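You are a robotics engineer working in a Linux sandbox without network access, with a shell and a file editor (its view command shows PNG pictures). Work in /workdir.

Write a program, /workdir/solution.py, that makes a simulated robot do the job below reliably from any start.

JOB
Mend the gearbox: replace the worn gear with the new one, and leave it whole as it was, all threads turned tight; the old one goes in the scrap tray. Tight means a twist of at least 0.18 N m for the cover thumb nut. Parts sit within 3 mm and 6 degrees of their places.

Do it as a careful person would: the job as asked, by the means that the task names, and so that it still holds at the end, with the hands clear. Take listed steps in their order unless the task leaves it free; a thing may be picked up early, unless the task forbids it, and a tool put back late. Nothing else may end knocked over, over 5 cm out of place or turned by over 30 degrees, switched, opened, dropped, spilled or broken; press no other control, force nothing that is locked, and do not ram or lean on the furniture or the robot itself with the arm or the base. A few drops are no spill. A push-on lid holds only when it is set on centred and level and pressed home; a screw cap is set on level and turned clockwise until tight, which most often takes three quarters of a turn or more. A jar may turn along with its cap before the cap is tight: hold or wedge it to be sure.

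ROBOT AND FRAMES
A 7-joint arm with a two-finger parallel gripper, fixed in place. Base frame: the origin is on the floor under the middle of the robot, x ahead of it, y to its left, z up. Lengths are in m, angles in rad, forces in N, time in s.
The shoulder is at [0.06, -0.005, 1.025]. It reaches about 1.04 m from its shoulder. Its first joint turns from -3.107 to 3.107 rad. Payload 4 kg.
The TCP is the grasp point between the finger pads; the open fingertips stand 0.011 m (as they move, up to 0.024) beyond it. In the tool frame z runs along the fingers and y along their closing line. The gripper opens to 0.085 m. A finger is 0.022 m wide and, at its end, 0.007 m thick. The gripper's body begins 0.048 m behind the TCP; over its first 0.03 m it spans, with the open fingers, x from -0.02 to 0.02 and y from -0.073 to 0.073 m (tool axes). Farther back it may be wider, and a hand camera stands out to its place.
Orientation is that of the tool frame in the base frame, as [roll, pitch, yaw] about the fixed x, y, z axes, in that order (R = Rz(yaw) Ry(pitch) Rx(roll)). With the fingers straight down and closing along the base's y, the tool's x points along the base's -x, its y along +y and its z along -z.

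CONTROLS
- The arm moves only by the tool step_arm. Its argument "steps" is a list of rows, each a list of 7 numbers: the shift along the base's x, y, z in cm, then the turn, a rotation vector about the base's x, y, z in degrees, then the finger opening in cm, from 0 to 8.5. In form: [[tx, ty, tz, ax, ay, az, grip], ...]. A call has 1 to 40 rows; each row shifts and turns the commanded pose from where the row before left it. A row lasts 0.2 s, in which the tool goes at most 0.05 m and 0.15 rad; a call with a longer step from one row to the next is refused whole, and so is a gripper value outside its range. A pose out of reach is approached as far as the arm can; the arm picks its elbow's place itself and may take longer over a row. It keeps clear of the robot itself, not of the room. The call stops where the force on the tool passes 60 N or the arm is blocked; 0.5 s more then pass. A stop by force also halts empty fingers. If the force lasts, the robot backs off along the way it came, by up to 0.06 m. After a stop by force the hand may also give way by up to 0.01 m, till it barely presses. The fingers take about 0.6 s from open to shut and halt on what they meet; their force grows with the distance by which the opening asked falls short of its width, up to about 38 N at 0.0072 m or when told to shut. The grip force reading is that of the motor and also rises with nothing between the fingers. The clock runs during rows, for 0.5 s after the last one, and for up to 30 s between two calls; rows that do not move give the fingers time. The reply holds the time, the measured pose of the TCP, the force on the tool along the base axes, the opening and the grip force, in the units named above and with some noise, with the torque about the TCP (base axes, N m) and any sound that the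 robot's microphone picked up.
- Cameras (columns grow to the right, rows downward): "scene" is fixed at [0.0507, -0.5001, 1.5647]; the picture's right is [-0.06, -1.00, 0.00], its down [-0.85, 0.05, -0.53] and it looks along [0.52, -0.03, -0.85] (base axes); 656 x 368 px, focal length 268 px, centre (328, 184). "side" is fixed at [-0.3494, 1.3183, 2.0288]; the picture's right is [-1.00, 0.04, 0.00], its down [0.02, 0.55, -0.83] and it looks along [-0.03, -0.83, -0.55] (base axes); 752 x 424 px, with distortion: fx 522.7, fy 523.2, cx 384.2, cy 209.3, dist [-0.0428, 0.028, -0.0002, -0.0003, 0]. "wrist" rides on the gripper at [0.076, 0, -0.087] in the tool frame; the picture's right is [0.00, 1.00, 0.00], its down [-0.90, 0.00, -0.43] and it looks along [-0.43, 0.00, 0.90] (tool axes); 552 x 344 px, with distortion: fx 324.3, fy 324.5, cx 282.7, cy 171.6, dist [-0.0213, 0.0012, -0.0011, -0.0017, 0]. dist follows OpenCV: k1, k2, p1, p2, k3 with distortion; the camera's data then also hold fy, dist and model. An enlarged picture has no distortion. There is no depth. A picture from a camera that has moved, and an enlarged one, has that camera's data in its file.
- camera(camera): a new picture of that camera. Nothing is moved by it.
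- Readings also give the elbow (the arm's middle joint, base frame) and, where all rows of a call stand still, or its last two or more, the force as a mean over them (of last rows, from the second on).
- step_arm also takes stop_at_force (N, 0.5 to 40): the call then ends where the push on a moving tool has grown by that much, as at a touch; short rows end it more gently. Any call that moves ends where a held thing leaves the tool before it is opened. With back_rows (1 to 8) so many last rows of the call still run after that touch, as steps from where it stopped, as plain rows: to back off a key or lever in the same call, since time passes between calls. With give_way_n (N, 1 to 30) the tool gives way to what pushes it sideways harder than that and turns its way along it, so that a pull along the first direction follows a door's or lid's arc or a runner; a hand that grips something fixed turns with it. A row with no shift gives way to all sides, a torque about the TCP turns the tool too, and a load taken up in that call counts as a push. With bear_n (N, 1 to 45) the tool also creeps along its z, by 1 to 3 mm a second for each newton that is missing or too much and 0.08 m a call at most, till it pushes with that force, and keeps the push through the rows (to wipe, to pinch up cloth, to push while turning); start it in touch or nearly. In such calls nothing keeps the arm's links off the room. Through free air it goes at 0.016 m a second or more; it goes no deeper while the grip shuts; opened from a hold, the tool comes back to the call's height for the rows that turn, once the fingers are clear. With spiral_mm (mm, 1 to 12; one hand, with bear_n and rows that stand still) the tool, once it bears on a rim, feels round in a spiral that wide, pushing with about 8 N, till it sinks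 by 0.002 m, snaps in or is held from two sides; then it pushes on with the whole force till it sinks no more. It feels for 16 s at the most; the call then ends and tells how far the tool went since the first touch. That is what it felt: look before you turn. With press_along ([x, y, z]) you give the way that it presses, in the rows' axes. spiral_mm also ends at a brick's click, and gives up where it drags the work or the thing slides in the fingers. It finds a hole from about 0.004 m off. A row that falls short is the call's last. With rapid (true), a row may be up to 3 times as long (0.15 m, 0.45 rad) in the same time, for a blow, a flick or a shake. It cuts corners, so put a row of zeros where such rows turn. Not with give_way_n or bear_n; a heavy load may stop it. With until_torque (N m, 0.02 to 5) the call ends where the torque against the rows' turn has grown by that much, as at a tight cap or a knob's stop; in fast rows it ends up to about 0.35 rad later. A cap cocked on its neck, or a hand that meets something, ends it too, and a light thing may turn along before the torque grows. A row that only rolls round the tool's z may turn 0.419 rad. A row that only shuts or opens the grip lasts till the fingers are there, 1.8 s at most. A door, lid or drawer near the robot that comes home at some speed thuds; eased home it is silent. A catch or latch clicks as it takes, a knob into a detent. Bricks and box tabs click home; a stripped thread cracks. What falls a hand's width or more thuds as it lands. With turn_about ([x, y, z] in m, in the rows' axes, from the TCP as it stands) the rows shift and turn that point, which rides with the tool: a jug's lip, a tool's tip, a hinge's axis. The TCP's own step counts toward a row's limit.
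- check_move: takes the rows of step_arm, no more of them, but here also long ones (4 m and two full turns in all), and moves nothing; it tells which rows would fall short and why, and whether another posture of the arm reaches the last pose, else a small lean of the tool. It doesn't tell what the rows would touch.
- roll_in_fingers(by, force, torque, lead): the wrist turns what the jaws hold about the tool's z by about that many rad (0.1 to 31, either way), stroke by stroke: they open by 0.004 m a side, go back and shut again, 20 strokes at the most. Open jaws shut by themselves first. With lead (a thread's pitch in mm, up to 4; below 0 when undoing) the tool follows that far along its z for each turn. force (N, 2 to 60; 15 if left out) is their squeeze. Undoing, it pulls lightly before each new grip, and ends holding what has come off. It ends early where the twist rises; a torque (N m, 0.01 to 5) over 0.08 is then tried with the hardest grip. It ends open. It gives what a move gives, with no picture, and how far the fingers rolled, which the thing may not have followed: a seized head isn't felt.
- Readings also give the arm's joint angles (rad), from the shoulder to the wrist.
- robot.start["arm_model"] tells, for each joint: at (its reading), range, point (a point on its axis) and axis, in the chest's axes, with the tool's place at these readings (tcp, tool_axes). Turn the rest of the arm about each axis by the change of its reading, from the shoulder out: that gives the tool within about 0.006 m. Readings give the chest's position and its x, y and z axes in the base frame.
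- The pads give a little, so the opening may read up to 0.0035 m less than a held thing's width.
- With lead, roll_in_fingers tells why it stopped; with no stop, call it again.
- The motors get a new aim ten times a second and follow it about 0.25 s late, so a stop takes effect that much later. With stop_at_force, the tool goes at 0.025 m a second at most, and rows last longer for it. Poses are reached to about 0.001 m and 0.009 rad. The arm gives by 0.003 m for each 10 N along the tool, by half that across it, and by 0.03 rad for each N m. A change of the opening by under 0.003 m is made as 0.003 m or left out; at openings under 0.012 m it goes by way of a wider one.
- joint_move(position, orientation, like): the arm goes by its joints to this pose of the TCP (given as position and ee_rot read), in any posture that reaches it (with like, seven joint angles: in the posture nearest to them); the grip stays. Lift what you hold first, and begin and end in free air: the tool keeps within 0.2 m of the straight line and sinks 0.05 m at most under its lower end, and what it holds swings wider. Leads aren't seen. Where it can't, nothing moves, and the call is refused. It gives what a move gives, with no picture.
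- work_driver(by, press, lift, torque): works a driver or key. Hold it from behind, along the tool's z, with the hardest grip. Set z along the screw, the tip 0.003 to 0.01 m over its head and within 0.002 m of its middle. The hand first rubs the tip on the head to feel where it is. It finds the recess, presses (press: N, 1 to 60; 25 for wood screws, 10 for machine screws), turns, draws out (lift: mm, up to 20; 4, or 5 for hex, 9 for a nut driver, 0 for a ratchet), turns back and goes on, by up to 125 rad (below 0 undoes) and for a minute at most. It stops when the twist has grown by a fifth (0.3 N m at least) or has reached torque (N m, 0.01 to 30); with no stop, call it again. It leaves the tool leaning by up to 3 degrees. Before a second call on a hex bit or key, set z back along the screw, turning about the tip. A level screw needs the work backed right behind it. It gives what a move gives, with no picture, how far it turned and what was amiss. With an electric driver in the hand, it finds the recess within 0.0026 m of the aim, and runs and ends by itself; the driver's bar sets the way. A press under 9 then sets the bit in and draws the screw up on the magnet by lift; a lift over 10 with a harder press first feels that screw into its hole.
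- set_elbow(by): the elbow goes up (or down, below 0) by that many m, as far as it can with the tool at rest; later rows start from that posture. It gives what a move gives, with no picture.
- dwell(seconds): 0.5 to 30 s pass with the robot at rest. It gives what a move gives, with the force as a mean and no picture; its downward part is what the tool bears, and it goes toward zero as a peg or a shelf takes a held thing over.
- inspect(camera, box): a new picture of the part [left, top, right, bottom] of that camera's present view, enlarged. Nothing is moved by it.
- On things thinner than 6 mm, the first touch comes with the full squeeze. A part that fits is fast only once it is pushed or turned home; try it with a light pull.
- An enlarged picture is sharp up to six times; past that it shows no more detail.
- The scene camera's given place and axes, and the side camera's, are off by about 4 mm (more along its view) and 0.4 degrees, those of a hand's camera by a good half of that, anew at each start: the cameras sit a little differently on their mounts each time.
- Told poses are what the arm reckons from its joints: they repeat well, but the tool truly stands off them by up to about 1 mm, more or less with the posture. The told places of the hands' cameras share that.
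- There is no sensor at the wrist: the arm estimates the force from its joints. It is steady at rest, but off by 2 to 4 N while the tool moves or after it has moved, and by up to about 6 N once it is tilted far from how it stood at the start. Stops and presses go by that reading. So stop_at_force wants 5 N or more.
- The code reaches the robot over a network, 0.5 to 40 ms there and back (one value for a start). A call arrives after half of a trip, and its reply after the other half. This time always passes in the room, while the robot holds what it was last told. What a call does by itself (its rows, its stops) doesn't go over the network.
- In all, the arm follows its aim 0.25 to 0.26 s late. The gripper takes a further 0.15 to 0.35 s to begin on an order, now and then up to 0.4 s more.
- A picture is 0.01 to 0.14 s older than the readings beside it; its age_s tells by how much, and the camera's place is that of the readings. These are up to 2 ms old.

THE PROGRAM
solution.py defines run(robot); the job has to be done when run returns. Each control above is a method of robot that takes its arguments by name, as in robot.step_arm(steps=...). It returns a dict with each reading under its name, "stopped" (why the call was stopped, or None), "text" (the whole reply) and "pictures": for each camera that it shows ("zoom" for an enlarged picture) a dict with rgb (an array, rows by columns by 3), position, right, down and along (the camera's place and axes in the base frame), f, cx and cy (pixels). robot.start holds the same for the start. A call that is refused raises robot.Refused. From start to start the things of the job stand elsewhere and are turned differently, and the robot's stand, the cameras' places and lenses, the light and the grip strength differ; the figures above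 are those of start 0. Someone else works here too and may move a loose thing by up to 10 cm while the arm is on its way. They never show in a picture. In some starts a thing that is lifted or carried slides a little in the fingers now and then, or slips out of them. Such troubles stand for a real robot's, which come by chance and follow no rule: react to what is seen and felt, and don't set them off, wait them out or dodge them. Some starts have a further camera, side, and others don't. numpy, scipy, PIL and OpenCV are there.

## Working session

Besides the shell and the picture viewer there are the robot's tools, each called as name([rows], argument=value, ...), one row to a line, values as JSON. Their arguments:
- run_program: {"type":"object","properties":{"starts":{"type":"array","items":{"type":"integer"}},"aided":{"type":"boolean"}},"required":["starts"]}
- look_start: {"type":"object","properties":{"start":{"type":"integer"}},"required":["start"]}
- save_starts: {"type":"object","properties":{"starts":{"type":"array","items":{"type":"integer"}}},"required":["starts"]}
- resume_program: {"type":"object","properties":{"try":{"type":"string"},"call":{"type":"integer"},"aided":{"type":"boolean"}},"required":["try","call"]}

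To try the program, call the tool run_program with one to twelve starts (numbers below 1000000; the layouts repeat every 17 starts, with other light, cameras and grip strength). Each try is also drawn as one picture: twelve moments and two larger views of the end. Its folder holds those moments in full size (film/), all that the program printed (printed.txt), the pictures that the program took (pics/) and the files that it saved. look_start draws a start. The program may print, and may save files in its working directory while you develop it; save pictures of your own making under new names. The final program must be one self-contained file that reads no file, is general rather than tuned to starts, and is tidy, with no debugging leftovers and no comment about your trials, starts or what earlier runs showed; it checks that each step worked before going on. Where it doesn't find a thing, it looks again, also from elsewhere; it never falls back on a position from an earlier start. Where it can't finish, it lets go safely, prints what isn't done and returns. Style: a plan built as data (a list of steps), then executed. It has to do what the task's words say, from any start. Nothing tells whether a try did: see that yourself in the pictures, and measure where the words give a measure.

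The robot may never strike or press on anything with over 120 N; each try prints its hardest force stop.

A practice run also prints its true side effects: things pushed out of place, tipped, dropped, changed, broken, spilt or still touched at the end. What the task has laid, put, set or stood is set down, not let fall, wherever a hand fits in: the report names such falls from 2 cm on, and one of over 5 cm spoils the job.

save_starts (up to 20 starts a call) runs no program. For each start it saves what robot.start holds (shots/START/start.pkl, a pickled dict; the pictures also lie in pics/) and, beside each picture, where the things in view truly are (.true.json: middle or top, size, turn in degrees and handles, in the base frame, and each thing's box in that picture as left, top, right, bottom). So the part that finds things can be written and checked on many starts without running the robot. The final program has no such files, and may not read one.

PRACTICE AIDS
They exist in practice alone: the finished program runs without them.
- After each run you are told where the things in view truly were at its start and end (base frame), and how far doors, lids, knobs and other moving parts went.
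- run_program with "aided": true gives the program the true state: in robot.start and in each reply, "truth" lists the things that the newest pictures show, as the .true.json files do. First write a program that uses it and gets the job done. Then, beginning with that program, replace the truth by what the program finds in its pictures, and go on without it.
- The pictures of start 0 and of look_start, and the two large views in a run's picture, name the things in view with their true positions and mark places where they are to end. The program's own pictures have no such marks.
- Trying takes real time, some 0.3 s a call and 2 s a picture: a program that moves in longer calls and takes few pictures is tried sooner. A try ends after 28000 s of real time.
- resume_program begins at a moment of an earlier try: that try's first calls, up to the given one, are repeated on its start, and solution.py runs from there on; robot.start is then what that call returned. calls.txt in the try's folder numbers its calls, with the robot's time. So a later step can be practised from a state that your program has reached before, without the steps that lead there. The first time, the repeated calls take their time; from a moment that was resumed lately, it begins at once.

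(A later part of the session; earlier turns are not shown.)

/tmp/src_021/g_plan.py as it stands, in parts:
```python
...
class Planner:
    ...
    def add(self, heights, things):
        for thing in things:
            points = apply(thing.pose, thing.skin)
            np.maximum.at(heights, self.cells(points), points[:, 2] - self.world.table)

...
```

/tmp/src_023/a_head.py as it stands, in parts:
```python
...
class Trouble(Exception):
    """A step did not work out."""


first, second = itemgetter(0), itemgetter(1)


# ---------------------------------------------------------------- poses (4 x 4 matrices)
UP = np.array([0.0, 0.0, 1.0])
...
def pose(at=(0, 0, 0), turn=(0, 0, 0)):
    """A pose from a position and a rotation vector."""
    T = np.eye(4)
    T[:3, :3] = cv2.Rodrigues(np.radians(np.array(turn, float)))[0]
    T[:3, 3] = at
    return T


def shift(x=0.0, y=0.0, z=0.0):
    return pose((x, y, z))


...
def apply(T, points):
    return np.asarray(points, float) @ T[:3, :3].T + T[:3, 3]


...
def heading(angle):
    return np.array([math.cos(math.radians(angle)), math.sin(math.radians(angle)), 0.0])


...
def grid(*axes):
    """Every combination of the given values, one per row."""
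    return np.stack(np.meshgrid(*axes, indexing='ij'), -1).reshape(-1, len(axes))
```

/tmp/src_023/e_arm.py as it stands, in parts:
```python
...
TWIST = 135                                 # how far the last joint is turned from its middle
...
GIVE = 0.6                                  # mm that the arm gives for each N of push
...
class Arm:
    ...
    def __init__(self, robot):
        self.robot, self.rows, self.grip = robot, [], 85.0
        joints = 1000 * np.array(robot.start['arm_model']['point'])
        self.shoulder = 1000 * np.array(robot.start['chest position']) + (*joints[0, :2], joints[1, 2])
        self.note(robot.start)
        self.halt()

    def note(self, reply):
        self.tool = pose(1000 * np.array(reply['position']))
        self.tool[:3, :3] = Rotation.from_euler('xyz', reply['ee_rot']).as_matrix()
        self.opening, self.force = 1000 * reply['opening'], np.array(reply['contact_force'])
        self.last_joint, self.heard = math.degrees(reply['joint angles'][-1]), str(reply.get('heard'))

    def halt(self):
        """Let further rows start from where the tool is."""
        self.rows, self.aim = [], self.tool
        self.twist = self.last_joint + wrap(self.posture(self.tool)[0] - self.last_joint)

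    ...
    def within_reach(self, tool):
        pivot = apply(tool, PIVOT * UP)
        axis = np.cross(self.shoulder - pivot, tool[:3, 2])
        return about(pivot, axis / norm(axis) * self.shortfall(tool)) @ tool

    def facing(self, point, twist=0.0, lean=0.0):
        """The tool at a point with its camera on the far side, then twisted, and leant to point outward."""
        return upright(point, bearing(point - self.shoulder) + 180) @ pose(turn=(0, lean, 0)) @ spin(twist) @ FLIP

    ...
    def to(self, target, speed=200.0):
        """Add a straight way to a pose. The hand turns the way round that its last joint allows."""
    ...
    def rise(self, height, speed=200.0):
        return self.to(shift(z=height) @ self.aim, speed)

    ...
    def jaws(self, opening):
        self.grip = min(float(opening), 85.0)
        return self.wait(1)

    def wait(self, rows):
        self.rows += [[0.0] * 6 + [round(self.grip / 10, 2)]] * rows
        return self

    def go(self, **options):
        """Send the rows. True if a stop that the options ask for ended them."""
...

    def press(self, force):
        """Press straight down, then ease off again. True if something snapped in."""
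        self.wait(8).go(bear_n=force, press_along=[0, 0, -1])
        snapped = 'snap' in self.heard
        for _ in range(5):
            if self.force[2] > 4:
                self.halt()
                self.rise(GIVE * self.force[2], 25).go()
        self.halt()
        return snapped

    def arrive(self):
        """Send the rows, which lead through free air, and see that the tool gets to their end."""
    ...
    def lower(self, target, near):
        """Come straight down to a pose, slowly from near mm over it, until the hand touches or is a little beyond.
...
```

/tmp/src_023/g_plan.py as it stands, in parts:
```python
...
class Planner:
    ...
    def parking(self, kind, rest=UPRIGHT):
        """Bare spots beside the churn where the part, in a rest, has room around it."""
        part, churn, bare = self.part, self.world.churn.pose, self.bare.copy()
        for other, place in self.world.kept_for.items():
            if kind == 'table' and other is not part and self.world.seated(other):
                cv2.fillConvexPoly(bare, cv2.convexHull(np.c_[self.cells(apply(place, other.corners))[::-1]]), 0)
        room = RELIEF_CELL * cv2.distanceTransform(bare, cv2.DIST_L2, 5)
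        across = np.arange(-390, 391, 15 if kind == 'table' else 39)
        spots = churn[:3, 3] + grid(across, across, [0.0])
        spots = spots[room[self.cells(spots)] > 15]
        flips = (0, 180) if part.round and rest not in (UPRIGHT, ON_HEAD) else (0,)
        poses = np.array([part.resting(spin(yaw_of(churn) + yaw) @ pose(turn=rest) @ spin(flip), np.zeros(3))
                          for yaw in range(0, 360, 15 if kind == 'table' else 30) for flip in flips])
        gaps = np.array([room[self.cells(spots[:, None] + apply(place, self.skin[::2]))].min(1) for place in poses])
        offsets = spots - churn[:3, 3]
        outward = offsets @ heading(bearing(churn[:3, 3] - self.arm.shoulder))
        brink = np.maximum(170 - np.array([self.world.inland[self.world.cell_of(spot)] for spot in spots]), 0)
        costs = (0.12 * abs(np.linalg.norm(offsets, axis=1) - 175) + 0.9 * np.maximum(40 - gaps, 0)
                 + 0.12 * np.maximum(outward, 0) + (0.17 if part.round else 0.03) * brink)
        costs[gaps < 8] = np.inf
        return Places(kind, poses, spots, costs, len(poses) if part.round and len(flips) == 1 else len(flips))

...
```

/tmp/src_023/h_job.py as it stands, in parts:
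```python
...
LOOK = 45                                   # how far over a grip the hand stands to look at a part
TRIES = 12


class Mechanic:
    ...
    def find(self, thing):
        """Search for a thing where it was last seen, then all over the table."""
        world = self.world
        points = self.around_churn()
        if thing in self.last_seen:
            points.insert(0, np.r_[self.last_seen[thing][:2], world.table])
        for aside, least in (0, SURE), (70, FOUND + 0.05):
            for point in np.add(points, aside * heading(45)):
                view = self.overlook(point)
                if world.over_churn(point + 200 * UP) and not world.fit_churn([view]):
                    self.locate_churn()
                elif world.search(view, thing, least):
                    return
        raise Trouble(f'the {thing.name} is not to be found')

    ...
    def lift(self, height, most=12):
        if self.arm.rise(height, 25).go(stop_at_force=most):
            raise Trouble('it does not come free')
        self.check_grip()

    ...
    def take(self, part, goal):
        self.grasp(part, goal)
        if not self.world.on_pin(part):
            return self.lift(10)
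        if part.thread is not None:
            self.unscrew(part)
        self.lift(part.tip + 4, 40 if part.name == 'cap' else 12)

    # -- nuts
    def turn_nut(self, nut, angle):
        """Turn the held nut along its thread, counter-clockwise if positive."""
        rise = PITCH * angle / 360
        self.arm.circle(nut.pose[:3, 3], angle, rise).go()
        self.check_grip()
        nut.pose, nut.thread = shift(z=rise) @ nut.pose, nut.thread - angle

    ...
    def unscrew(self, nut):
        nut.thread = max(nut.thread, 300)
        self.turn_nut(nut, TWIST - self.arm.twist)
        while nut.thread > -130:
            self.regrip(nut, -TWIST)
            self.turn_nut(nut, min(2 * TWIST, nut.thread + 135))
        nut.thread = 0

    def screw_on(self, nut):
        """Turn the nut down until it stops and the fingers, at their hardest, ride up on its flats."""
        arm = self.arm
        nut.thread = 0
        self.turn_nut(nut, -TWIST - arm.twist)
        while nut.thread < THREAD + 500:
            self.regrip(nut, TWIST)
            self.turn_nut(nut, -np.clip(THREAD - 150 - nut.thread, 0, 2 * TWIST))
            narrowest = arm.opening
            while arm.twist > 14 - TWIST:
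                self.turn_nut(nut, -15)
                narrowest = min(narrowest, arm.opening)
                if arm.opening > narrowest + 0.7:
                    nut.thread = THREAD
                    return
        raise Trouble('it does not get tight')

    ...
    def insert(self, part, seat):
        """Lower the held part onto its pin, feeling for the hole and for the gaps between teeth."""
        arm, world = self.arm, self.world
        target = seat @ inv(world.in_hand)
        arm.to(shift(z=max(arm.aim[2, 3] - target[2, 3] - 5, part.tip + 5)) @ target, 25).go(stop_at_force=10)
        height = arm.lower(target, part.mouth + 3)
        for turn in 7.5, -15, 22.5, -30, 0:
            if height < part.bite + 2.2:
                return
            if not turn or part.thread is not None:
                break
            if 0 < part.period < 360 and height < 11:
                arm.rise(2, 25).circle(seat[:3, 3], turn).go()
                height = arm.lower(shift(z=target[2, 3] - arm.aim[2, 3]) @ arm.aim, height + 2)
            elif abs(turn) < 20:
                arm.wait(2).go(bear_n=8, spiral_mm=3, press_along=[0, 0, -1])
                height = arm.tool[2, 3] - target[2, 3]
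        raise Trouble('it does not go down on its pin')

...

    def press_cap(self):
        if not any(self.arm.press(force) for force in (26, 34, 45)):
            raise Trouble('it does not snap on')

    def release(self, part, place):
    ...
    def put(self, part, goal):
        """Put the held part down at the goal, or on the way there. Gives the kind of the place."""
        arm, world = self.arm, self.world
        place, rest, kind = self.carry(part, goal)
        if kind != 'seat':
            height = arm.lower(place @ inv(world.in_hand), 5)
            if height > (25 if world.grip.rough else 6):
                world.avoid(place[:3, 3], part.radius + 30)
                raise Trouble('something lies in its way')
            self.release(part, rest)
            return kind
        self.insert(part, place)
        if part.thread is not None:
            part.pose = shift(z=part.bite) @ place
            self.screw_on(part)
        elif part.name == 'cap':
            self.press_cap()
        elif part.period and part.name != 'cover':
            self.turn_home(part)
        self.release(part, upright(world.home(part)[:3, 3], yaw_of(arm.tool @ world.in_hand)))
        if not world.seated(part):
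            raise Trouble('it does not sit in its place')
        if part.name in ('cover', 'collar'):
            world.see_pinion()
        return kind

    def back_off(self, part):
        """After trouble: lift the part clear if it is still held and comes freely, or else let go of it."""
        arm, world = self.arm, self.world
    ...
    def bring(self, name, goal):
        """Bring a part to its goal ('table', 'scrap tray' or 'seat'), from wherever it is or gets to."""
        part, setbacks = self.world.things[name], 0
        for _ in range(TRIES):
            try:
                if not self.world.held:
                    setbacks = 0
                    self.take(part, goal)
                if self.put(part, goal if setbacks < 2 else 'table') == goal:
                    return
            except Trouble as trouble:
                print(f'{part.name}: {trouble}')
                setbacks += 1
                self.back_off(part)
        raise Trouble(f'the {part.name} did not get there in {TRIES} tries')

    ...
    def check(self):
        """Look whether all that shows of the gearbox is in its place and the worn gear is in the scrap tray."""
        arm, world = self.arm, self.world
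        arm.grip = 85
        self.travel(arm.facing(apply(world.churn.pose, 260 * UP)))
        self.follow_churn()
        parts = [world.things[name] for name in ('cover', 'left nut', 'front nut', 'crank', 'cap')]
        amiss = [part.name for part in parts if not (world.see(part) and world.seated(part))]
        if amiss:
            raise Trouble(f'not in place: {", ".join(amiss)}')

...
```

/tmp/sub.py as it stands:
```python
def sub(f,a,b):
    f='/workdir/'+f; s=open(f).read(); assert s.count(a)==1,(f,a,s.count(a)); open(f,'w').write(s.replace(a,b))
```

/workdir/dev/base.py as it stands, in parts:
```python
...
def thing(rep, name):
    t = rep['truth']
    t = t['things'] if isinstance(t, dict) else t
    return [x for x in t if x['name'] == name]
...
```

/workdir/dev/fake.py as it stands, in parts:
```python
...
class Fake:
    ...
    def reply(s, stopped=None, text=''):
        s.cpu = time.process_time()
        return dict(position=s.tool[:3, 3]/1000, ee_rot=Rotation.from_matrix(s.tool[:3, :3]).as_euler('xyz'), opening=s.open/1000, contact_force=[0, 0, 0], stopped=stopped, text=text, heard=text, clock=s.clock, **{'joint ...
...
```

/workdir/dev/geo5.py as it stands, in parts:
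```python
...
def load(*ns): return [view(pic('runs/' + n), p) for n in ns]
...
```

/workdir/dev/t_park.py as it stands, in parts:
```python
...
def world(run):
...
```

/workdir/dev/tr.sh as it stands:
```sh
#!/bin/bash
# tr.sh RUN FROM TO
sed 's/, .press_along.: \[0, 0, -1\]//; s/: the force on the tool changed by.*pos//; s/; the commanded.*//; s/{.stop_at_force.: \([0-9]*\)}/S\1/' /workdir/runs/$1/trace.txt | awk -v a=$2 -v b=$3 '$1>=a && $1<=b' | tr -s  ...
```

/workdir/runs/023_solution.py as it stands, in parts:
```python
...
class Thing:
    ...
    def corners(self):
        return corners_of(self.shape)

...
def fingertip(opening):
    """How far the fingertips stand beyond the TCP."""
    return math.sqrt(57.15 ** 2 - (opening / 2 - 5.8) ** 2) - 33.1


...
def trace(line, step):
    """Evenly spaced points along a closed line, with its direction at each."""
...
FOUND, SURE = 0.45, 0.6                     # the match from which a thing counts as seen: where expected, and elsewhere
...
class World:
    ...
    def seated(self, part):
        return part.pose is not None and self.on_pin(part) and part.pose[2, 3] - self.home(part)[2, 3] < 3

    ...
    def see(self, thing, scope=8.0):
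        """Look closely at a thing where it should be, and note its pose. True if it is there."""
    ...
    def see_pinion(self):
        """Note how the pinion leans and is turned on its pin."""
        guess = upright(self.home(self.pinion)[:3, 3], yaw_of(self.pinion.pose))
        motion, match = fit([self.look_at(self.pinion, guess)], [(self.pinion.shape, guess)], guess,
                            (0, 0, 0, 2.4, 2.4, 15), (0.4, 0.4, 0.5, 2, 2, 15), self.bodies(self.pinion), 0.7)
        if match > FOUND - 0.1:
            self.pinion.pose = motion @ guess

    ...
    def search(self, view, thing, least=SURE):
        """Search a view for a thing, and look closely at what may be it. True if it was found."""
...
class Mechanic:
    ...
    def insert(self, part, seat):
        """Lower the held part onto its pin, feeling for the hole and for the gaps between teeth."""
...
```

```bash
cd /workdir; python - <<'E'
import glob,re
for d in sorted(glob.glob('runs/02[123]_start*')):
    L=open(d+'/trace.txt').read().split('\n'); out=[]
    for i,l in enumerate(L):
        if re.search(r'insert (left|front)',l):
            seg=L[i:i+9]
            h=[re.search(r'height (\S+)',x).group(1) for x in seg if 'lower 8 height' in x]
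            k=[j for j,x in enumerate(seg) if 'screw_on' in x]
            if k:
                F=[re.search(r'F \[.*, (\S+)\] T',x).group(1) for x in L[i+k[0]+1:i+k[0]+3] if ' step ' in x]
            else: F=''
            out.append(f'{h[0]} F{"/".join(F)}')
    if out: print(d[5:],' | '.join(out))
E
dev/tr.sh 023_start100 229 245 | grep -v "identify.*False"; dev/tr.sh 023_start106 208 275 | grep -v "identify.*False\|step \|fit_churn" | cut -c1-170 | head -50
```

```text
021_start0 6.2 F1.1/3.0 | 6.8 F-1.0/3.0
021_start16 5.6 F-0.6/0.8 | 5.7 F1.1/0.5 | 5.2 F2.9/-0.6 | 6.0 F0.3/1.0 | 6.5 F1.8/0.4 | 5.6 F0.3/-0.8 | 6.3 F1.1/-0.1 | 5.5 F2.3/-0.4
021_start6 6.5 F1.3/1.9 | 5.5 F1.4/-0.6
021_start7 6.1 F-1.2/-0.2
022_start11 5.0 F-1.0/-0.5 | 4.6 F-0.4/-0.9
022_start13 5.0 F0.8/0.7 | 4.8 F1.2/1.8
022_start15 4.7 F0.3/1.0 | 6.9 F-1.8/1.4
022_start18 4.8 F-0.7/0.3 | 4.2 F-0.7/-1.0
022_start19 5.1 F-0.2/-1.7 | 5.7 F-0.4/-0.7
022_start20 5.1 F0.2/1.1 | 4.8 F-2.3/0.2
022_start21 5.0 F2.1/1.0 | 4.4 F1.4/1.2
022_start22 4.9 F0.5/0.0
022_start24 5.5 F-2.0/0.6 | 5.0 F-2.0/-1.6
022_start8 4.3 F-1.2/-0.4 | 4.7 F-4.3/-0.4
023_start100 6.2 F-0.7/0.3 | 5.6 F1.8/0.5 | 5.1 F0.4/2.4
023_start101 4.4 F0.5/0.8 | 4.5 F0.9/-0.6
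023_start102 4.3 F1.5/-0.5 | 4.6 F-0.9/0.6
023_start103 5.1 F1.7/1.3 | 5.2 F2.4/3.2
023_start104 4.9 F0.7/1.9 | 4.6 F0.5/0.2
023_start105 5.2 F-0.3/-0.2 | 5.5 F-2.0/-0.6
023_start106 5.3 F-3.8/-0.8 | 5.5 F-1.1/-1.1
023_start107 5.2 F0.6/0.0 | 5.3 F0.3/-0.2
023_start108 5.0 F-0.8/-0.9 | 8.0 F | 6.0 F-0.6/-0.5
023_start109 5.4 F0.4/0.5 | 4.9 F-0.2/0.8
023_start110 5.1 F-3.8/-0.7 | 4.5 F-1.6/-1.2
023_start111 5.2 F1.3/0.8 | 4.7 F1.7/1.8
 232 541.8 search left thumb nut 0.6 False [] (4.0s)
 233 548.8 step 11 [196.5 -77.9 299.9] err [-1.5 -1.5 -0.1] F [0.8, 0.1, 1.1] T -0.09 o 8.2 q7 22 
 234 550.3 step 1 [193.1 -77.5 300.3] err [1.2 0.6 0.3] F [-0.2, 0.3, 0.5] T -0.04 o 8.2 q7 21 
 236 550.3 identify left thumb nut 0.6 True [0.6, 0.47, 0.62, 0.42, 0.76, 0.74, 0.52, 0.45] like [0.9, 0.13, 0.9, 0.9] [-152.9 -88.2 1. ] yaw 135.2 tilt 0.0 | est-true [ 1. -0. 1.8] dyaw 0.0
 236 550.3 search left thumb nut 0.6 True [] (2.2s)
 236 550.3 grip_for seat [ 0. 0. 30.1] lean [ 0. -0. 0.] width 26 cost 0.0 (0.4s)
 237 558.3 step 22 [-154.5 -87.9 76.2] err [1.3 0.9 0.1] F [1.4, 0.6, 1.4] T -0.07 o 40.2 q7 26 
 238 558.3 see left thumb nut True [0.78] [-153.4 -87.1 1. ] yaw 135.2 tilt 0.0 | est-true [0.5 1.1 1.8] dyaw 0.0 true tilt 0 (0.1s)
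 239 561.2 step 11 S8 [-155.2 -87.1 31.2] err [1.2 1.2 0.1] F [0.1, 0.0, 0.8] T 0.06 o 40.2 q7 29 
 240 562.5 step 1 [-155.2 -87.2 31.1] err [ 1.2 1.3 -0. ] F [0.1, 0.0, 0.8] T 0.04 o 26.5 q7 29 
 240 562.5 lift 10
 241 563.5 step 2 S12 [-155. -87.3 41.8] err [0.9 1.2 0.7] F [0.3, 0.2, -0.5] T -0.13 o 26.5 q7 28 
 241 563.5 place_for seat seat [-62.2 -11.9 153. ] yaw -120.0 tilt 0.0 (0.0s)
 242 568.2 step 21 [-63.9 -12. 227. ] err [ 1. 0.9 -0.1] F [0.7, -0.2, -0.1] T -0.08 o 26.5 q7 124 
 243 568.2 fit_churn True [0.7] [ 423.9 -441.8 748.9] yaw -135.28 | est-true [0.6 0.6 1. ] dyaw -0.3 true tilt 0 (0.2s)
 244 568.2 see_held True [0.84] left thumb nut in hand [-0.5 0. 30.2] lean [ 0. 0.1 -0. ] | est-true [ 0.3 -0.2 1.7] dyaw -0.5 true tilt 1 (0.1s)
 244 568.2 insert left thumb nut
 245 569.4 step 2 S10 [-64.6 -12.5 222.3] err [1.2 1.6 0.2] F [1.1, 0.2, -0.5] T 0.04 o 26.5 q7 124 
 208 477.1 place_for seat seat [-62.2 -11.9 153. ] yaw -120.0 tilt 0.0 (0.0s)
 209 478.7 back_off left thumb nut
 210 480.8 grasp left thumb nut seat
 210 480.8 find left thumb nut
 213 484.1 identify left thumb nut 0.6 True [0.34, 0.22, 0.22, 0.27, 0.7, 0.69, 0.33, 0.71] like [0.81, 0.31, 0.81, 0.81] [-190.1 45.4 15.9] yaw -44.5 tilt 179.0 (0.4s)
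 213 484.1 search left thumb nut 0.6 True [] (3.0s)
 213 484.1 grip_for seat [ -6.7 3.8 -10.6] lean [ -78.7 -136.4 0. ] width 26 cost 22.0 (17.1s)
 215 509.8 see left thumb nut True [0.68] [-189.9 46.3 15.9] yaw -44.5 tilt 179.1 (0.1s)
 217 513.7 lift 10
 218 514.7 place_for seat way station [-201.6 80.9 16.6] yaw 109.8 tilt 102.0 (18.3s)
 220 541.5 see_held True [0.83] left thumb nut in hand [-2.9 -0. 12.8] lean [ -78.7 -136.3 0. ] | est-true [ 1.2 -0.6 -1.9] dyaw 0.4 true tilt 101 (0.1s)
 222 545.0 lower 5 height -2.3 (0.0s)
 222 545.0 release left thumb nut
 224 546.7 see left thumb nut True [0.75] [-205.5 81. 13.5] yaw 89.4 tilt 90.0 | est-true [-0. -0.9 1.2] dyaw -0.1 true tilt 90 (0.1s)
 224 546.7 grasp left thumb nut seat
 224 546.7 grip_for seat [-14.7 8.5 17.1] lean [-37.5 -65. 0. ] width 26 cost 0.0 (17.2s)
 227 573.4 see left thumb nut True [0.74] [-205.8 81.4 13.6] yaw 89.6 tilt 90.1 | est-true [-0.3 -0.5 1.3] dyaw 0.1 true tilt 90 (0.1s)
 229 577.0 lift 10
 230 577.9 place_for seat way station [-171.6 53.6 6.2] yaw 39.2 tilt 45.0 (22.6s)
 232 605.9 see_held True [0.84] left thumb nut in hand [12.2 -0. 20.5] lean [-37.6 -65.1 0. ] | est-true [ 0.1 -1.6 -1. ] dyaw -0.2 true tilt 45 (0.0s)
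 234 609.5 lower 5 height -1.0 (0.0s)
 234 609.5 release left thumb nut
 236 611.0 see left thumb nut True [0.84] [-173.9 54.4 -0.1] yaw 30.0 tilt 0.0 | est-true [ 0.8 -0.8 -0.5] dyaw 0.5 true tilt 0 (0.1s)
 236 611.0 grasp left thumb nut seat
 236 611.0 grip_for seat [ 0. 0. 30.1] lean [ 0. -0. 0.] width 26 cost 0.0 (0.7s)
 238 616.7 see left thumb nut True [0.75] [-173.9 54.2 -0.1] yaw 30.0 tilt 0.0 | est-true [ 0.8 -0.9 -0.4] dyaw 0.5 true tilt 0 (0.1s)
 240 620.7 lift 10
 241 621.6 place_for seat seat [-62.2 -11.9 153. ] yaw 90.0 tilt 0.0 (0.0s)
 242 622.8 back_off left thumb nut
 243 624.7 grasp left thumb nut seat
 243 624.7 find left thumb nut
 246 627.4 identify left thumb nut 0.6 True [0.43, 0.31, 0.5, 0.26, 0.61, 0.7, 0.33, 0.63] like [0.78, 0.34, 0.78, 0.78] [-162.8 99.7 15.9] yaw -44.4 tilt 177.7 | est-tru
 246 627.4 search left thumb nut 0.6 True [] (1.9s)
 246 627.4 grip_for seat [ -2. 7.4 -10.6] lean [-152.1 -40.8 0. ] width 26 cost 22.0 (14.9s)
 248 651.1 see left thumb nut True [0.65] [-163.2 99.4 16. ] yaw -44.4 tilt 177.9 | est-true [-0.2 -2.2 -0.2] dyaw 0.0 true tilt 180 (0.1s)
 250 655.0 lift 10
 251 656.0 place_for seat way station [-201.6 80.9 16.6] yaw 93.2 tilt 102.0 (16.5s)
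 254 683.0 see_held True [0.8] left thumb nut in hand [-2.7 -0. 13.4] lean [-152.5 -40.9 0. ] | est-true [ 0.6 -0.8 -0.4] dyaw -0.2 true tilt 103 (0.1s)
 256 686.5 lower 5 height -0.3 (0.0s)
 256 686.5 release left thumb nut
 258 688.0 see left thumb nut True [0.75] [-206.4 77. 13.6] yaw 87.7 tilt 90.1 | est-true [ 0.5 -1. 1.3] dyaw 0.2 true tilt 90 (0.1s)
 258 688.0 grasp left thumb nut seat
 258 688.0 grip_for seat [-4.4 16.4 17.1] lean [-72.4 -19.4 0. ] width 26 cost 0.0 (20.8s)
 261 718.5 see left thumb nut True [0.74] [-206.7 77.4 13.7] yaw 87.9 tilt 90.1 | est-true [ 0.2 -0.5 1.4] dyaw 0.4 true tilt 90 (0.1s)
 263 722.2 lift 10
 264 723.1 place_for seat way station [-171.6 53.6 6.2] yaw 79.3 tilt 45.0 (19.9s)
 266 748.3 see_held True [0.75] left thumb nut in hand [12.4 -0.1 20.6] lean [-72.5 -19.4 0. ] | est-true [-2.6 -0.7 0.5] dyaw -0.0 true tilt 46 (0.1s)
 268 751.8 lower 5 height 0.2 (0.0s)
 268 751.8 release left thumb nut
 270 753.8 see left thumb nut True [0.85] [-170.6 54.6 -0.1] yaw 75.0 tilt 0.0 | est-true [ 0.5 -1.4 -0.5] dyaw 0.5 true tilt 0 (0.1s)
```

```bash
cd /workdir; export OMP_NUM_THREADS=1 OPENBLAS_NUM_THREADS=1; cat dev/replay.py; (OUT=/tmp/a.png timeout 560 python dev/t_park.py 023_start100 023_start101 023_start102 023_start104 023_start105 023_start106 > /tmp/p1.txt 2>&1 &) ; OUT=/tmp/b.png timeout 560 python dev/t_park.py 023_start107 023_start108 023_start109 023_start110 023_start111 023_start103; sleep 10; cat /tmp/p1.txt; python -c "
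import cv2,numpy as np
cv2.imwrite('/tmp/a.png',np.vstack([cv2.imread('/tmp/a.png'),cv2.imread('/tmp/b.png')]))"
```

```text
"""replay(run, upto, code): runs the code of that run against its logged replies, stops before call `upto`; gives (G, mechanic, nextview fn)"""
import sys, glob, pickle, types, os, io, contextlib
sys.path.insert(0, '/workdir/dev')
from lib import *
class Stop(BaseException): pass
def load_log(run):
    start, log = pickle.load(open(f'/workdir/runs/{run}/log.pkl', 'rb'))
    pics = iter(sorted(glob.glob(f'/workdir/runs/{run}/pics/*_zoom.png'), key=lambda p: int(os.path.basename(p).split('_')[0])))
    log = [l for l in log if not isinstance(l[2], str)]
    for name, kw, r in log:
        if name == 'inspect': r['pictures']['zoom']['file'] = next(pics)
    return start, log
def with_rgb(r):
    r = dict(r)
    r['pictures'] = {c: dict(p, rgb=cv2.imread(p['file'])[..., ::-1].copy()) for c, p in r['pictures'].items()}
    return r
class Robot:
    class Refused(Exception): pass
    def __init__(s, run, upto): s.start, s.log = load_log(run); s.n, s.upto = 0, upto
    def __getattr__(s, name):
        def call(**kw):
            if s.n >= s.upto or s.n >= len(s.log): raise Stop()
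            nm, _, r = s.log[s.n]; s.n += 1
            assert nm == name, (s.n, nm, name)
            return with_rgb(r)
        return call
def replay(run, upto):
    m = types.ModuleType('sol'); sys.modules['sol'] = m; G = m.__dict__
    src = open(f'/workdir/runs/{run.split("_")[0]}_solution.py').read()
    exec(compile(src, 'sol', 'exec'), G)
    rb = Robot(run, upto); os.chdir('/tmp')
    try:
        with contextlib.redirect_stdout(io.StringIO()): G['run'](rb)
    except Stop: pass
    os.chdir('/workdir'); rb.upto = 10**9
    return G, G['_S']['m'], rb
023_start107 cap:7/8 crank:3/0 collar:8/8 pinion:8/8 pinion:8/8 collar:8/8 cap:8/8 11s
023_start108 cap:1/0 crank:3/0 13s
023_start109 cap:1/0 crank:3/0 8s
023_start110 cap:1/0 crank:3/0 10s
023_start111 cap:1/0 crank:3/0 11s
023_start103 cap:1/0 crank:3/0 7s
023_start100 cap:1/0 crank:3/0 11s
023_start101 cap:1/0 crank:3/0 9s
023_start102 cap:1/0 crank:3/0 10s
023_start104 cap:1/0 crank:3/0 8s
023_start105 crank:3/0 12s
023_start106 crank:3/0 11s
```

View /tmp/a.png

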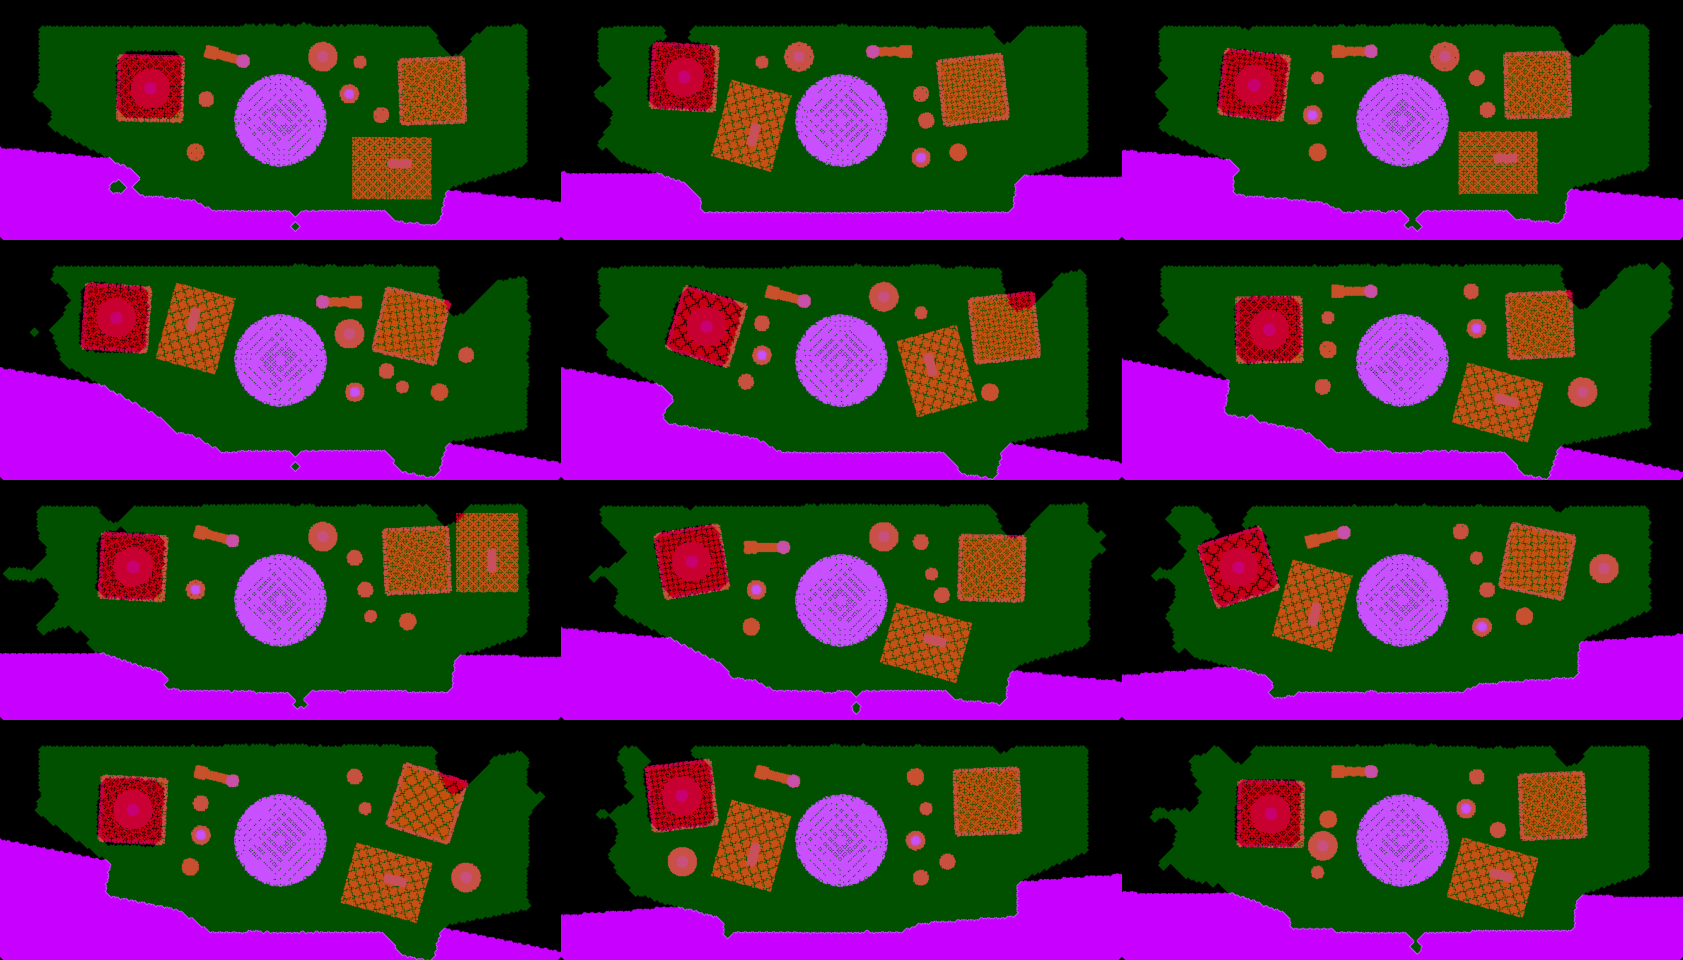

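```bash
cd /workdir; cat /tmp/sub.py; export OMP_NUM_THREADS=1 OPENBLAS_NUM_THREADS=1; python - <<'E'
import sys; sys.path.insert(0,'/tmp')
from sub import sub
sub('src/g_plan.py',"""                 + 0.12 * np.maximum(outward, 0) + (0.17 if part.round else 0.03) * brink)""","""                 + 0.06 * np.maximum(outward, 0) + (0.002 if part.name == 'cover' else 0.006) * brink ** 2)""")
E
cat > dev/park12.sh <<'E'
#!/bin/bash
cd /workdir; export OMP_NUM_THREADS=1 OPENBLAS_NUM_THREADS=1
OUT=/tmp/a.png timeout 560 python dev/t_park.py 023_start100 023_start101 023_start102 023_start104 023_start105 023_start106 022_start22 022_start11 022_start12 > /tmp/p1.txt 2>&1 &
OUT=/tmp/b.png timeout 560 python dev/t_park.py 023_start107 023_start108 023_start109 023_start110 023_start111 023_start103 022_start13 022_start15 022_start26; wait; cat /tmp/p1.txt; python -c "
import cv2,numpy as np
cv2.imwrite('/tmp/a.png',cv2.resize(np.vstack([cv2.imread('/tmp/a.png'),cv2.imread('/tmp/b.png')]),None,fx=.75,fy=.75,interpolation=cv2.INTER_AREA))"
E
chmod +x dev/park12.sh; dev/park12.sh
```

```text
def sub(f,a,b):
    f='/workdir/'+f; s=open(f).read(); assert s.count(a)==1,(f,a,s.count(a)); open(f,'w').write(s.replace(a,b))
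023_start107 cap:7/8 crank:5/8 collar:8/8 pinion:8/8 pinion:8/8 collar:8/8 crank:8/7 cap:8/8 11s
023_start108 cap:1/0 crank:3/0 12s
023_start109 cap:1/0 crank:3/0 11s
023_start110 cap:1/0 crank:3/0 12s
023_start111 cap:1/0 crank:3/0 11s
023_start103 cap:1/0 crank:3/0 9s
022_start13 cap:1/0 crank:3/0 10s
022_start15 cap:1/0 crank:3/0 11s
022_start26 cap:1/0 crank:3/0 11s
023_start100 cap:1/0 crank:3/0 13s
023_start101 cap:1/0 crank:3/0 10s
023_start102 cap:1/0 crank:3/0 10s
023_start104 cap:1/0 crank:3/0 8s
023_start105 crank:3/0 8s
023_start106 crank:3/0 13s
022_start22 cap:7/8 crank:5/8 collar:7/8 pinion:7/8 pinion:8/7 collar:8/7 crank:8/8 cap:8/7 12s
022_start11 cap:1/0 crank:2/0 10s
022_start12 cap:1/0 crank:3/0 13s
```

View /tmp/a.png

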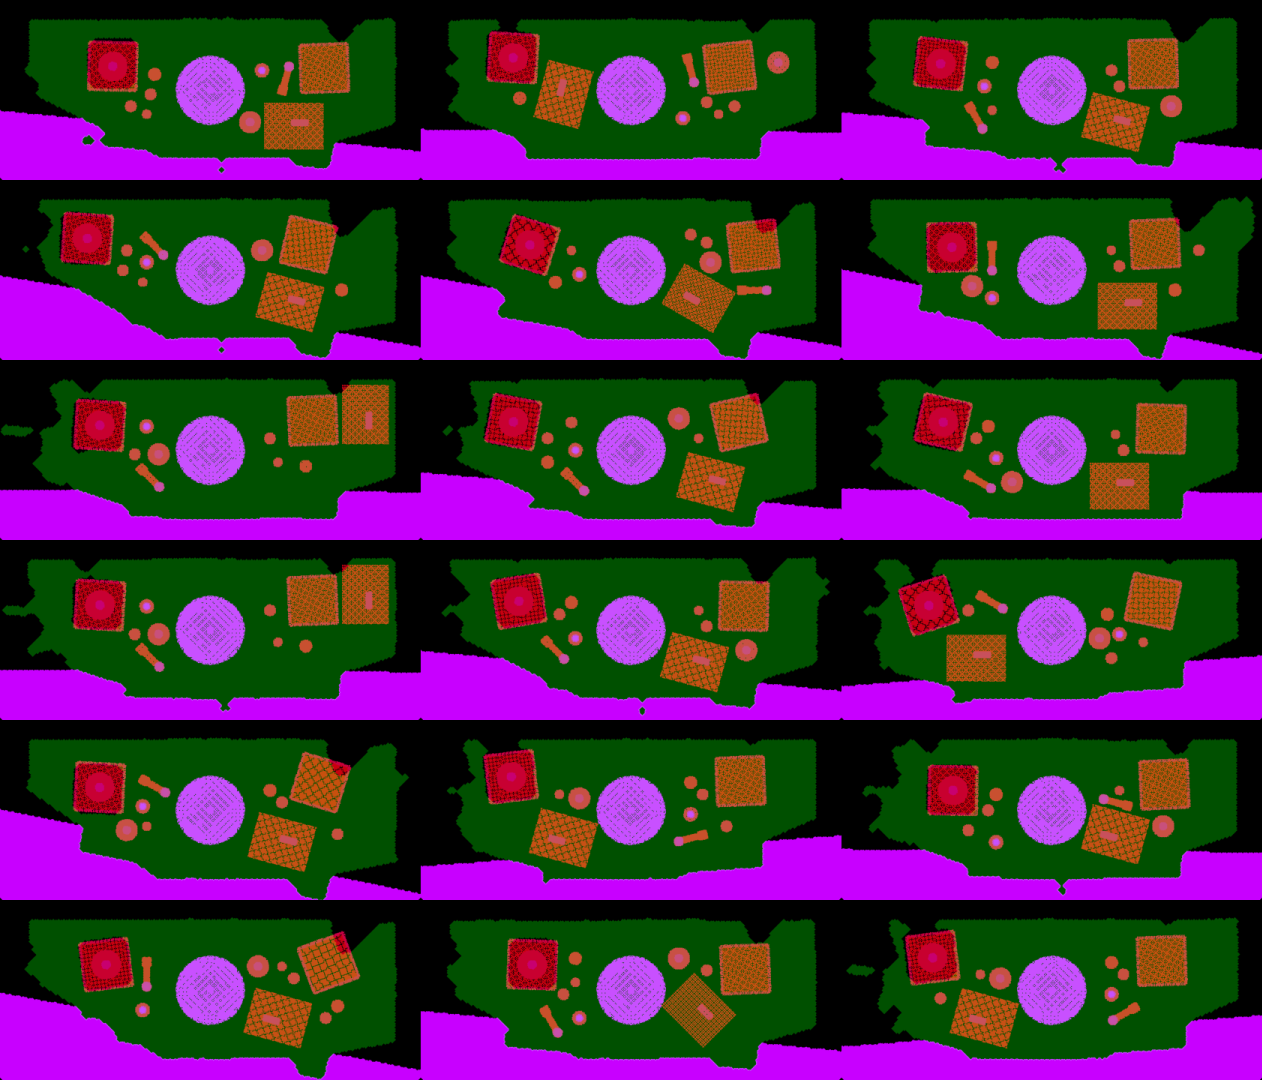

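```bash
cd /workdir; grep -n "brink" src/g_plan.py; diff -rq src /tmp/src_023; python - <<'E'
import pickle,glob
seen=set()
for run in sorted(glob.glob('/workdir/runs/023_start*')):
    start,log=pickle.load(open(run+'/log.pkl','rb'))
    for n,kw,r in log:
        if isinstance(r,dict) and r.get('heard'): seen.add((n,repr(r['heard'])))
print(seen)
E
```

```text
216:        brink = np.maximum(170 - np.array([self.world.inland[self.world.cell_of(spot)] for spot in spots]), 0)
218:                 + 0.06 * np.maximum(outward, 0) + (0.002 if part.name == 'cover' else 0.006) * brink ** 2)
Files src/g_plan.py and /tmp/src_023/g_plan.py differ
{('step_arm', "'pop'"), ('step_arm', "'thud'"), ('step_arm', "'snap'"), ('step_arm', "'thud, thud'")}
```

```bash
cd /workdir; export OMP_NUM_THREADS=1 OPENBLAS_NUM_THREADS=1; python - <<'E'
import sys; sys.path.insert(0,'/tmp')
from sub import sub
sub('src/g_plan.py',"+ 0.9 * np.maximum(40 - gaps, 0)","+ 1.3 * np.maximum(40 - gaps, 0)")
sub('src/a_head.py','''    """A step did not work out."""
''','''    """A step did not work out."""


class Missing(Trouble):
    """A thing is nowhere to be seen."""
''')
sub('src/e_arm.py',"""        self.robot, self.rows, self.grip = robot, [], 85.0
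""","""        self.robot, self.rows, self.grip = robot, [], 85.0
        self.snapped = False                # whether a snap has been heard since the last pop
""")
sub('src/e_arm.py',"""        self.last_joint, self.heard = math.degrees(reply['joint angles'][-1]), str(reply.get('heard'))
""","""        self.last_joint, heard = math.degrees(reply['joint angles'][-1]), str(reply.get('heard'))
        if 'snap' in heard or 'pop' in heard:
            self.snapped = heard.rfind('snap') > heard.rfind('pop')
""")
sub('src/e_arm.py','''    def press(self, force):
        """Press straight down, then ease off again. True if something snapped in."""
        self.wait(8).go(bear_n=force, press_along=[0, 0, -1])
        snapped = 'snap' in self.heard
        for _ in range(5):
            if self.force[2] > 4:
                self.halt()
                self.rise(GIVE * self.force[2], 25).go()
        self.halt()
        return snapped
''','''    def press(self):
        """Press straight down, ever harder until something snaps in, then ease off again."""
        for force in 24, 34, 45:
            if not self.snapped:
                self.wait(8).go(bear_n=force, press_along=[0, 0, -1])
        for _ in range(5):
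            if self.force[2] > 4:
                self.halt()
                self.rise(GIVE * self.force[2], 25).go()
        self.halt()
''')
sub('src/h_job.py','''    def press_cap(self):
        if not any(self.arm.press(force) for force in (26, 34, 45)):
            raise Trouble('it does not snap on')
''','''    def press_home(self, cap):
        """Press on the middle of the cap with the tips of the shut fingers until it is heard to snap on."""
        arm, top = self.arm, apply(cap.pose, cap.corners[:, 2].max() * UP)
        tool = arm.within_reach(arm.facing(top + (fingertip(0) + 10) * UP, arm.twist))
        tips = apply(tool, grid((-11, 11), (-7, 7), [fingertip(0)]))
        lowness = np.exp(2 * (tips[:, 2].min() - tips[:, 2]))
        tool = pose(top - np.average(tips, axis=0, weights=lowness)) @ tool
        arm.jaws(0).to(shift(z=15) @ tool, 50).arrive()
        if abs(arm.lower(tool, 6)) > 3:
            raise Trouble('the fingers do not meet its top')
        arm.press()
        arm.rise(LOOK, 100).arrive()
        if not arm.snapped:
            raise Trouble('it does not snap on')
''')
sub('src/h_job.py','''        elif part.name == 'cap':
            self.press_cap()
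        elif part.period''','''        elif part.period''')
sub('src/h_job.py','''            world.see_pinion()
        return kind
''','''            world.see_pinion()
        if part.name == 'cap' and not arm.snapped:
            self.press_home(part)
        return kind
''')
sub('src/h_job.py','''        if self.arm.rise(height, 25).go(stop_at_force=most):
            raise Trouble('it does not come free')
''','''        arm = self.arm
        if arm.rise(height, 25).go(stop_at_force=most) or arm.tool[2, 3] < arm.aim[2, 3] - 5:
            raise Trouble('it does not come free')
''')
sub('src/h_job.py','''        if part.thread is not None:
            self.unscrew(part)
        self.lift(part.tip + 4, 40 if part.name == 'cap' else 12)
''','''        if part.name == 'cap':
            return self.lift(part.tip + 4 + GIVE * PULL, PULL)
        if part.thread is not None:
            self.unscrew(part)
        self.lift(part.tip + 4)
''')
sub('src/h_job.py','''TRIES = 12
''','''PULL = 40                                   # the most N with which the cap is pulled off
TRIES = 12
''')
sub('src/h_job.py','''    def screw_on(self, nut):
        """Turn the nut down until it stops and the fingers, at their hardest, ride up on its flats."""
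        arm = self.arm
        nut.thread = 0
        self.turn_nut(nut, -TWIST - arm.twist)
        while''','''    def start_thread(self, nut):
        """Give the nut its first turn, and try with a light pull whether the thread has taken."""
        arm = self.arm
        nut.thread = 0
        self.turn_nut(nut, -TWIST - arm.twist)
        height = arm.tool[2, 3]
        arm.rise(8, 25).go(stop_at_force=6)
        if arm.tool[2, 3] > height + 4:
            nut.thread = 0
            raise Trouble('its thread does not take')

    def screw_on(self, nut):
        """Turn the nut down until it stops and the fingers, at their hardest, ride up on its flats."""
        arm = self.arm
        self.start_thread(nut)
        while''')
sub('src/h_job.py','''        for turn in 7.5, -15, 22.5, -30, 0:
            if height < part.bite + 2.2:
''','''        for turn in 7.5, -15, 22.5, -30, 0:
            if height < part.bite + (2.2 if part.thread is None else 5):
''')
sub('src/h_job.py','''        for aside, least in (0, SURE), (70, FOUND + 0.05):
            for point in np.add(points, aside * heading(45)):
''','''        for aside in np.zeros(3), *(70 * heading(angle) for angle in (45, 165, 285)):
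            least = FOUND + 0.05 if aside.any() else SURE
            for point in np.add(points, aside):
''')
sub('src/h_job.py',"raise Trouble(f'the {thing.name} is not to be found')","raise Missing(f'the {thing.name} is not to be found')")
sub('src/h_job.py','''            except Trouble as trouble:
                print(f'{part.name}: {trouble}')
''','''            except Missing:
                raise
            except Trouble as trouble:
                print(f'{part.name}: {trouble}')
''')
sub('src/h_job.py','''        amiss = [part.name for part in parts if not (world.see(part) and world.seated(part))]
''','''        amiss = [part.name for part in parts if not (world.see(part) and world.seated(part))]
        amiss += [] if arm.snapped else ['the snap fit of the cap']
''')
sub('dev/hooks.py',"press_cap","press_home start_thread")
E
sed -n '/def check(self)/,/def retire/p' src/h_job.py; dev/tr.sh 023_start102 332 345 | cut -c1-150
```

```text
    def check(self):
        """Look whether all that shows of the gearbox is in its place and the worn gear is in the scrap tray."""
        arm, world = self.arm, self.world
        arm.grip = 85
        self.travel(arm.facing(apply(world.churn.pose, 260 * UP)))
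        self.follow_churn()
        parts = [world.things[name] for name in ('cover', 'left nut', 'front nut', 'crank', 'cap')]
        amiss = [part.name for part in parts if not (world.see(part) and world.seated(part))]
        amiss += [] if arm.snapped else ['the snap fit of the cap']
        if amiss:
            raise Trouble(f'not in place: {", ".join(amiss)}')

    def retire(self):
 332 783.4 step 6 [ 30.7 35.9 199.5] err [ -1. 0.1 -26.8] F [3.6, 0.4, 10.9] T -0.17 o 20.9 q7 18 
 333 784.3 step 2 [ 30.6 35.2 199.7] err [-0.4 0.5 -6.3] F [4.6, -0.5, 4.2] T -0.18 o 20.9 q7 18 
 334 785.0 step 1 [ 30.1 35.2 200.1] err [ 0.3 0.4 -2.1] F [5.0, -1.3, 1.7] T -0.19 o 20.9 q7 18 
 334 785.0 press_cap TROUBLE it does not snap on
 334 785.0 back_off cap
 334 785.0 lift 32
 335 787.1 step 7 S12 [ 30.6 34.5 231.6] err [-0.8 0.1 -0.5] F [1.6, 1.2, 0.3] T -0.13 o 20.9 q7 16 
 335 787.1 back_off cap
 335 787.1 lift 32
 336 812.2 step 7 S12 [ 30.5 34.1 263.3] err [-1. 0.5 -0.8] F [0.2, -0.9, -0.4] T -0.1 o 20.9 q7 14 
 336 812.2 back_off cap
 336 812.2 lift 32
 337 836.1 step 7 S12 [ 29.6 33.6 295.6] err [-0.2 0.9 -0.5] F [1.7, 1.1, 0.3] T -0.14 o 20.9 q7 14 
 337 836.1 back_off cap
 337 836.1 lift 32
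 338 862.6 step 7 S12 [ 30.4 32.6 327.4] err [-0.9 0.3 -0.6] F [1.7, 0.6, -1.7] T -0.21 o 20.9 q7 14 
 338 862.6 back_off cap
 338 862.6 lift 32
 339 887.4 step 7 S12 [ 30.2 32.5 358.4] err [-0.2 -0.2 -1.5] F [1.9, 0.1, 0.5] T -0.17 o 20.9 q7 13 
 339 887.4 back_off cap
 339 887.4 lift 32
 340 914.5 step 7 S12 [ 29.7 30.5 389.3] err [-0.7 0.7 -2.4] F [3.0, 0.5, 0.0] T -0.28 o 20.9 q7 13 
 340 914.5 back_off cap
 340 914.5 lift 32
 341 934.6 step 7 S12 [ 30.1 29.6 421.4] err [-0.9 0.2 -2. ] F [2.6, 0.0, -0.1] T -0.23 o 20.9 q7 14 
 341 934.6 back_off cap
 341 934.6 lift 32
 342 954.8 step 7 S12 [ 30. 28.8 452.9] err [-0.7 -0.1 -2.1] F [2.7, -0.3, -1.8] T -0.44 o 20.9 q7 13 
 342 954.8 back_off cap
 342 954.8 lift 32
 343 973.5 step 7 S12 [ 29.2 27. 484.3] err [-0.7 0.8 -2.2] F [1.8, -1.1, -0.2] T -0.31 o 20.9 q7 13 
 343 973.5 back_off cap
 343 973.5 lift 32
 344 997.7 step 7 S12 [ 29.4 26.5 516. ] err [-0.5 0.2 -1.9] F [2.9, 0.0, -1.5] T -0.22 o 20.9 q7 13 
 344 997.7 back_off cap
 344 997.7 lift 32
 345 1020.6 step 7 S12 [ 29.4 25.2 547.8] err [-0.7 0.2 -1.4] F [2.2, 2.3, -1.1] T -0.43 o 20.9 q7 14 
 345 1020.6 bring TROUBLE the cap did not get there in 12 tries
```

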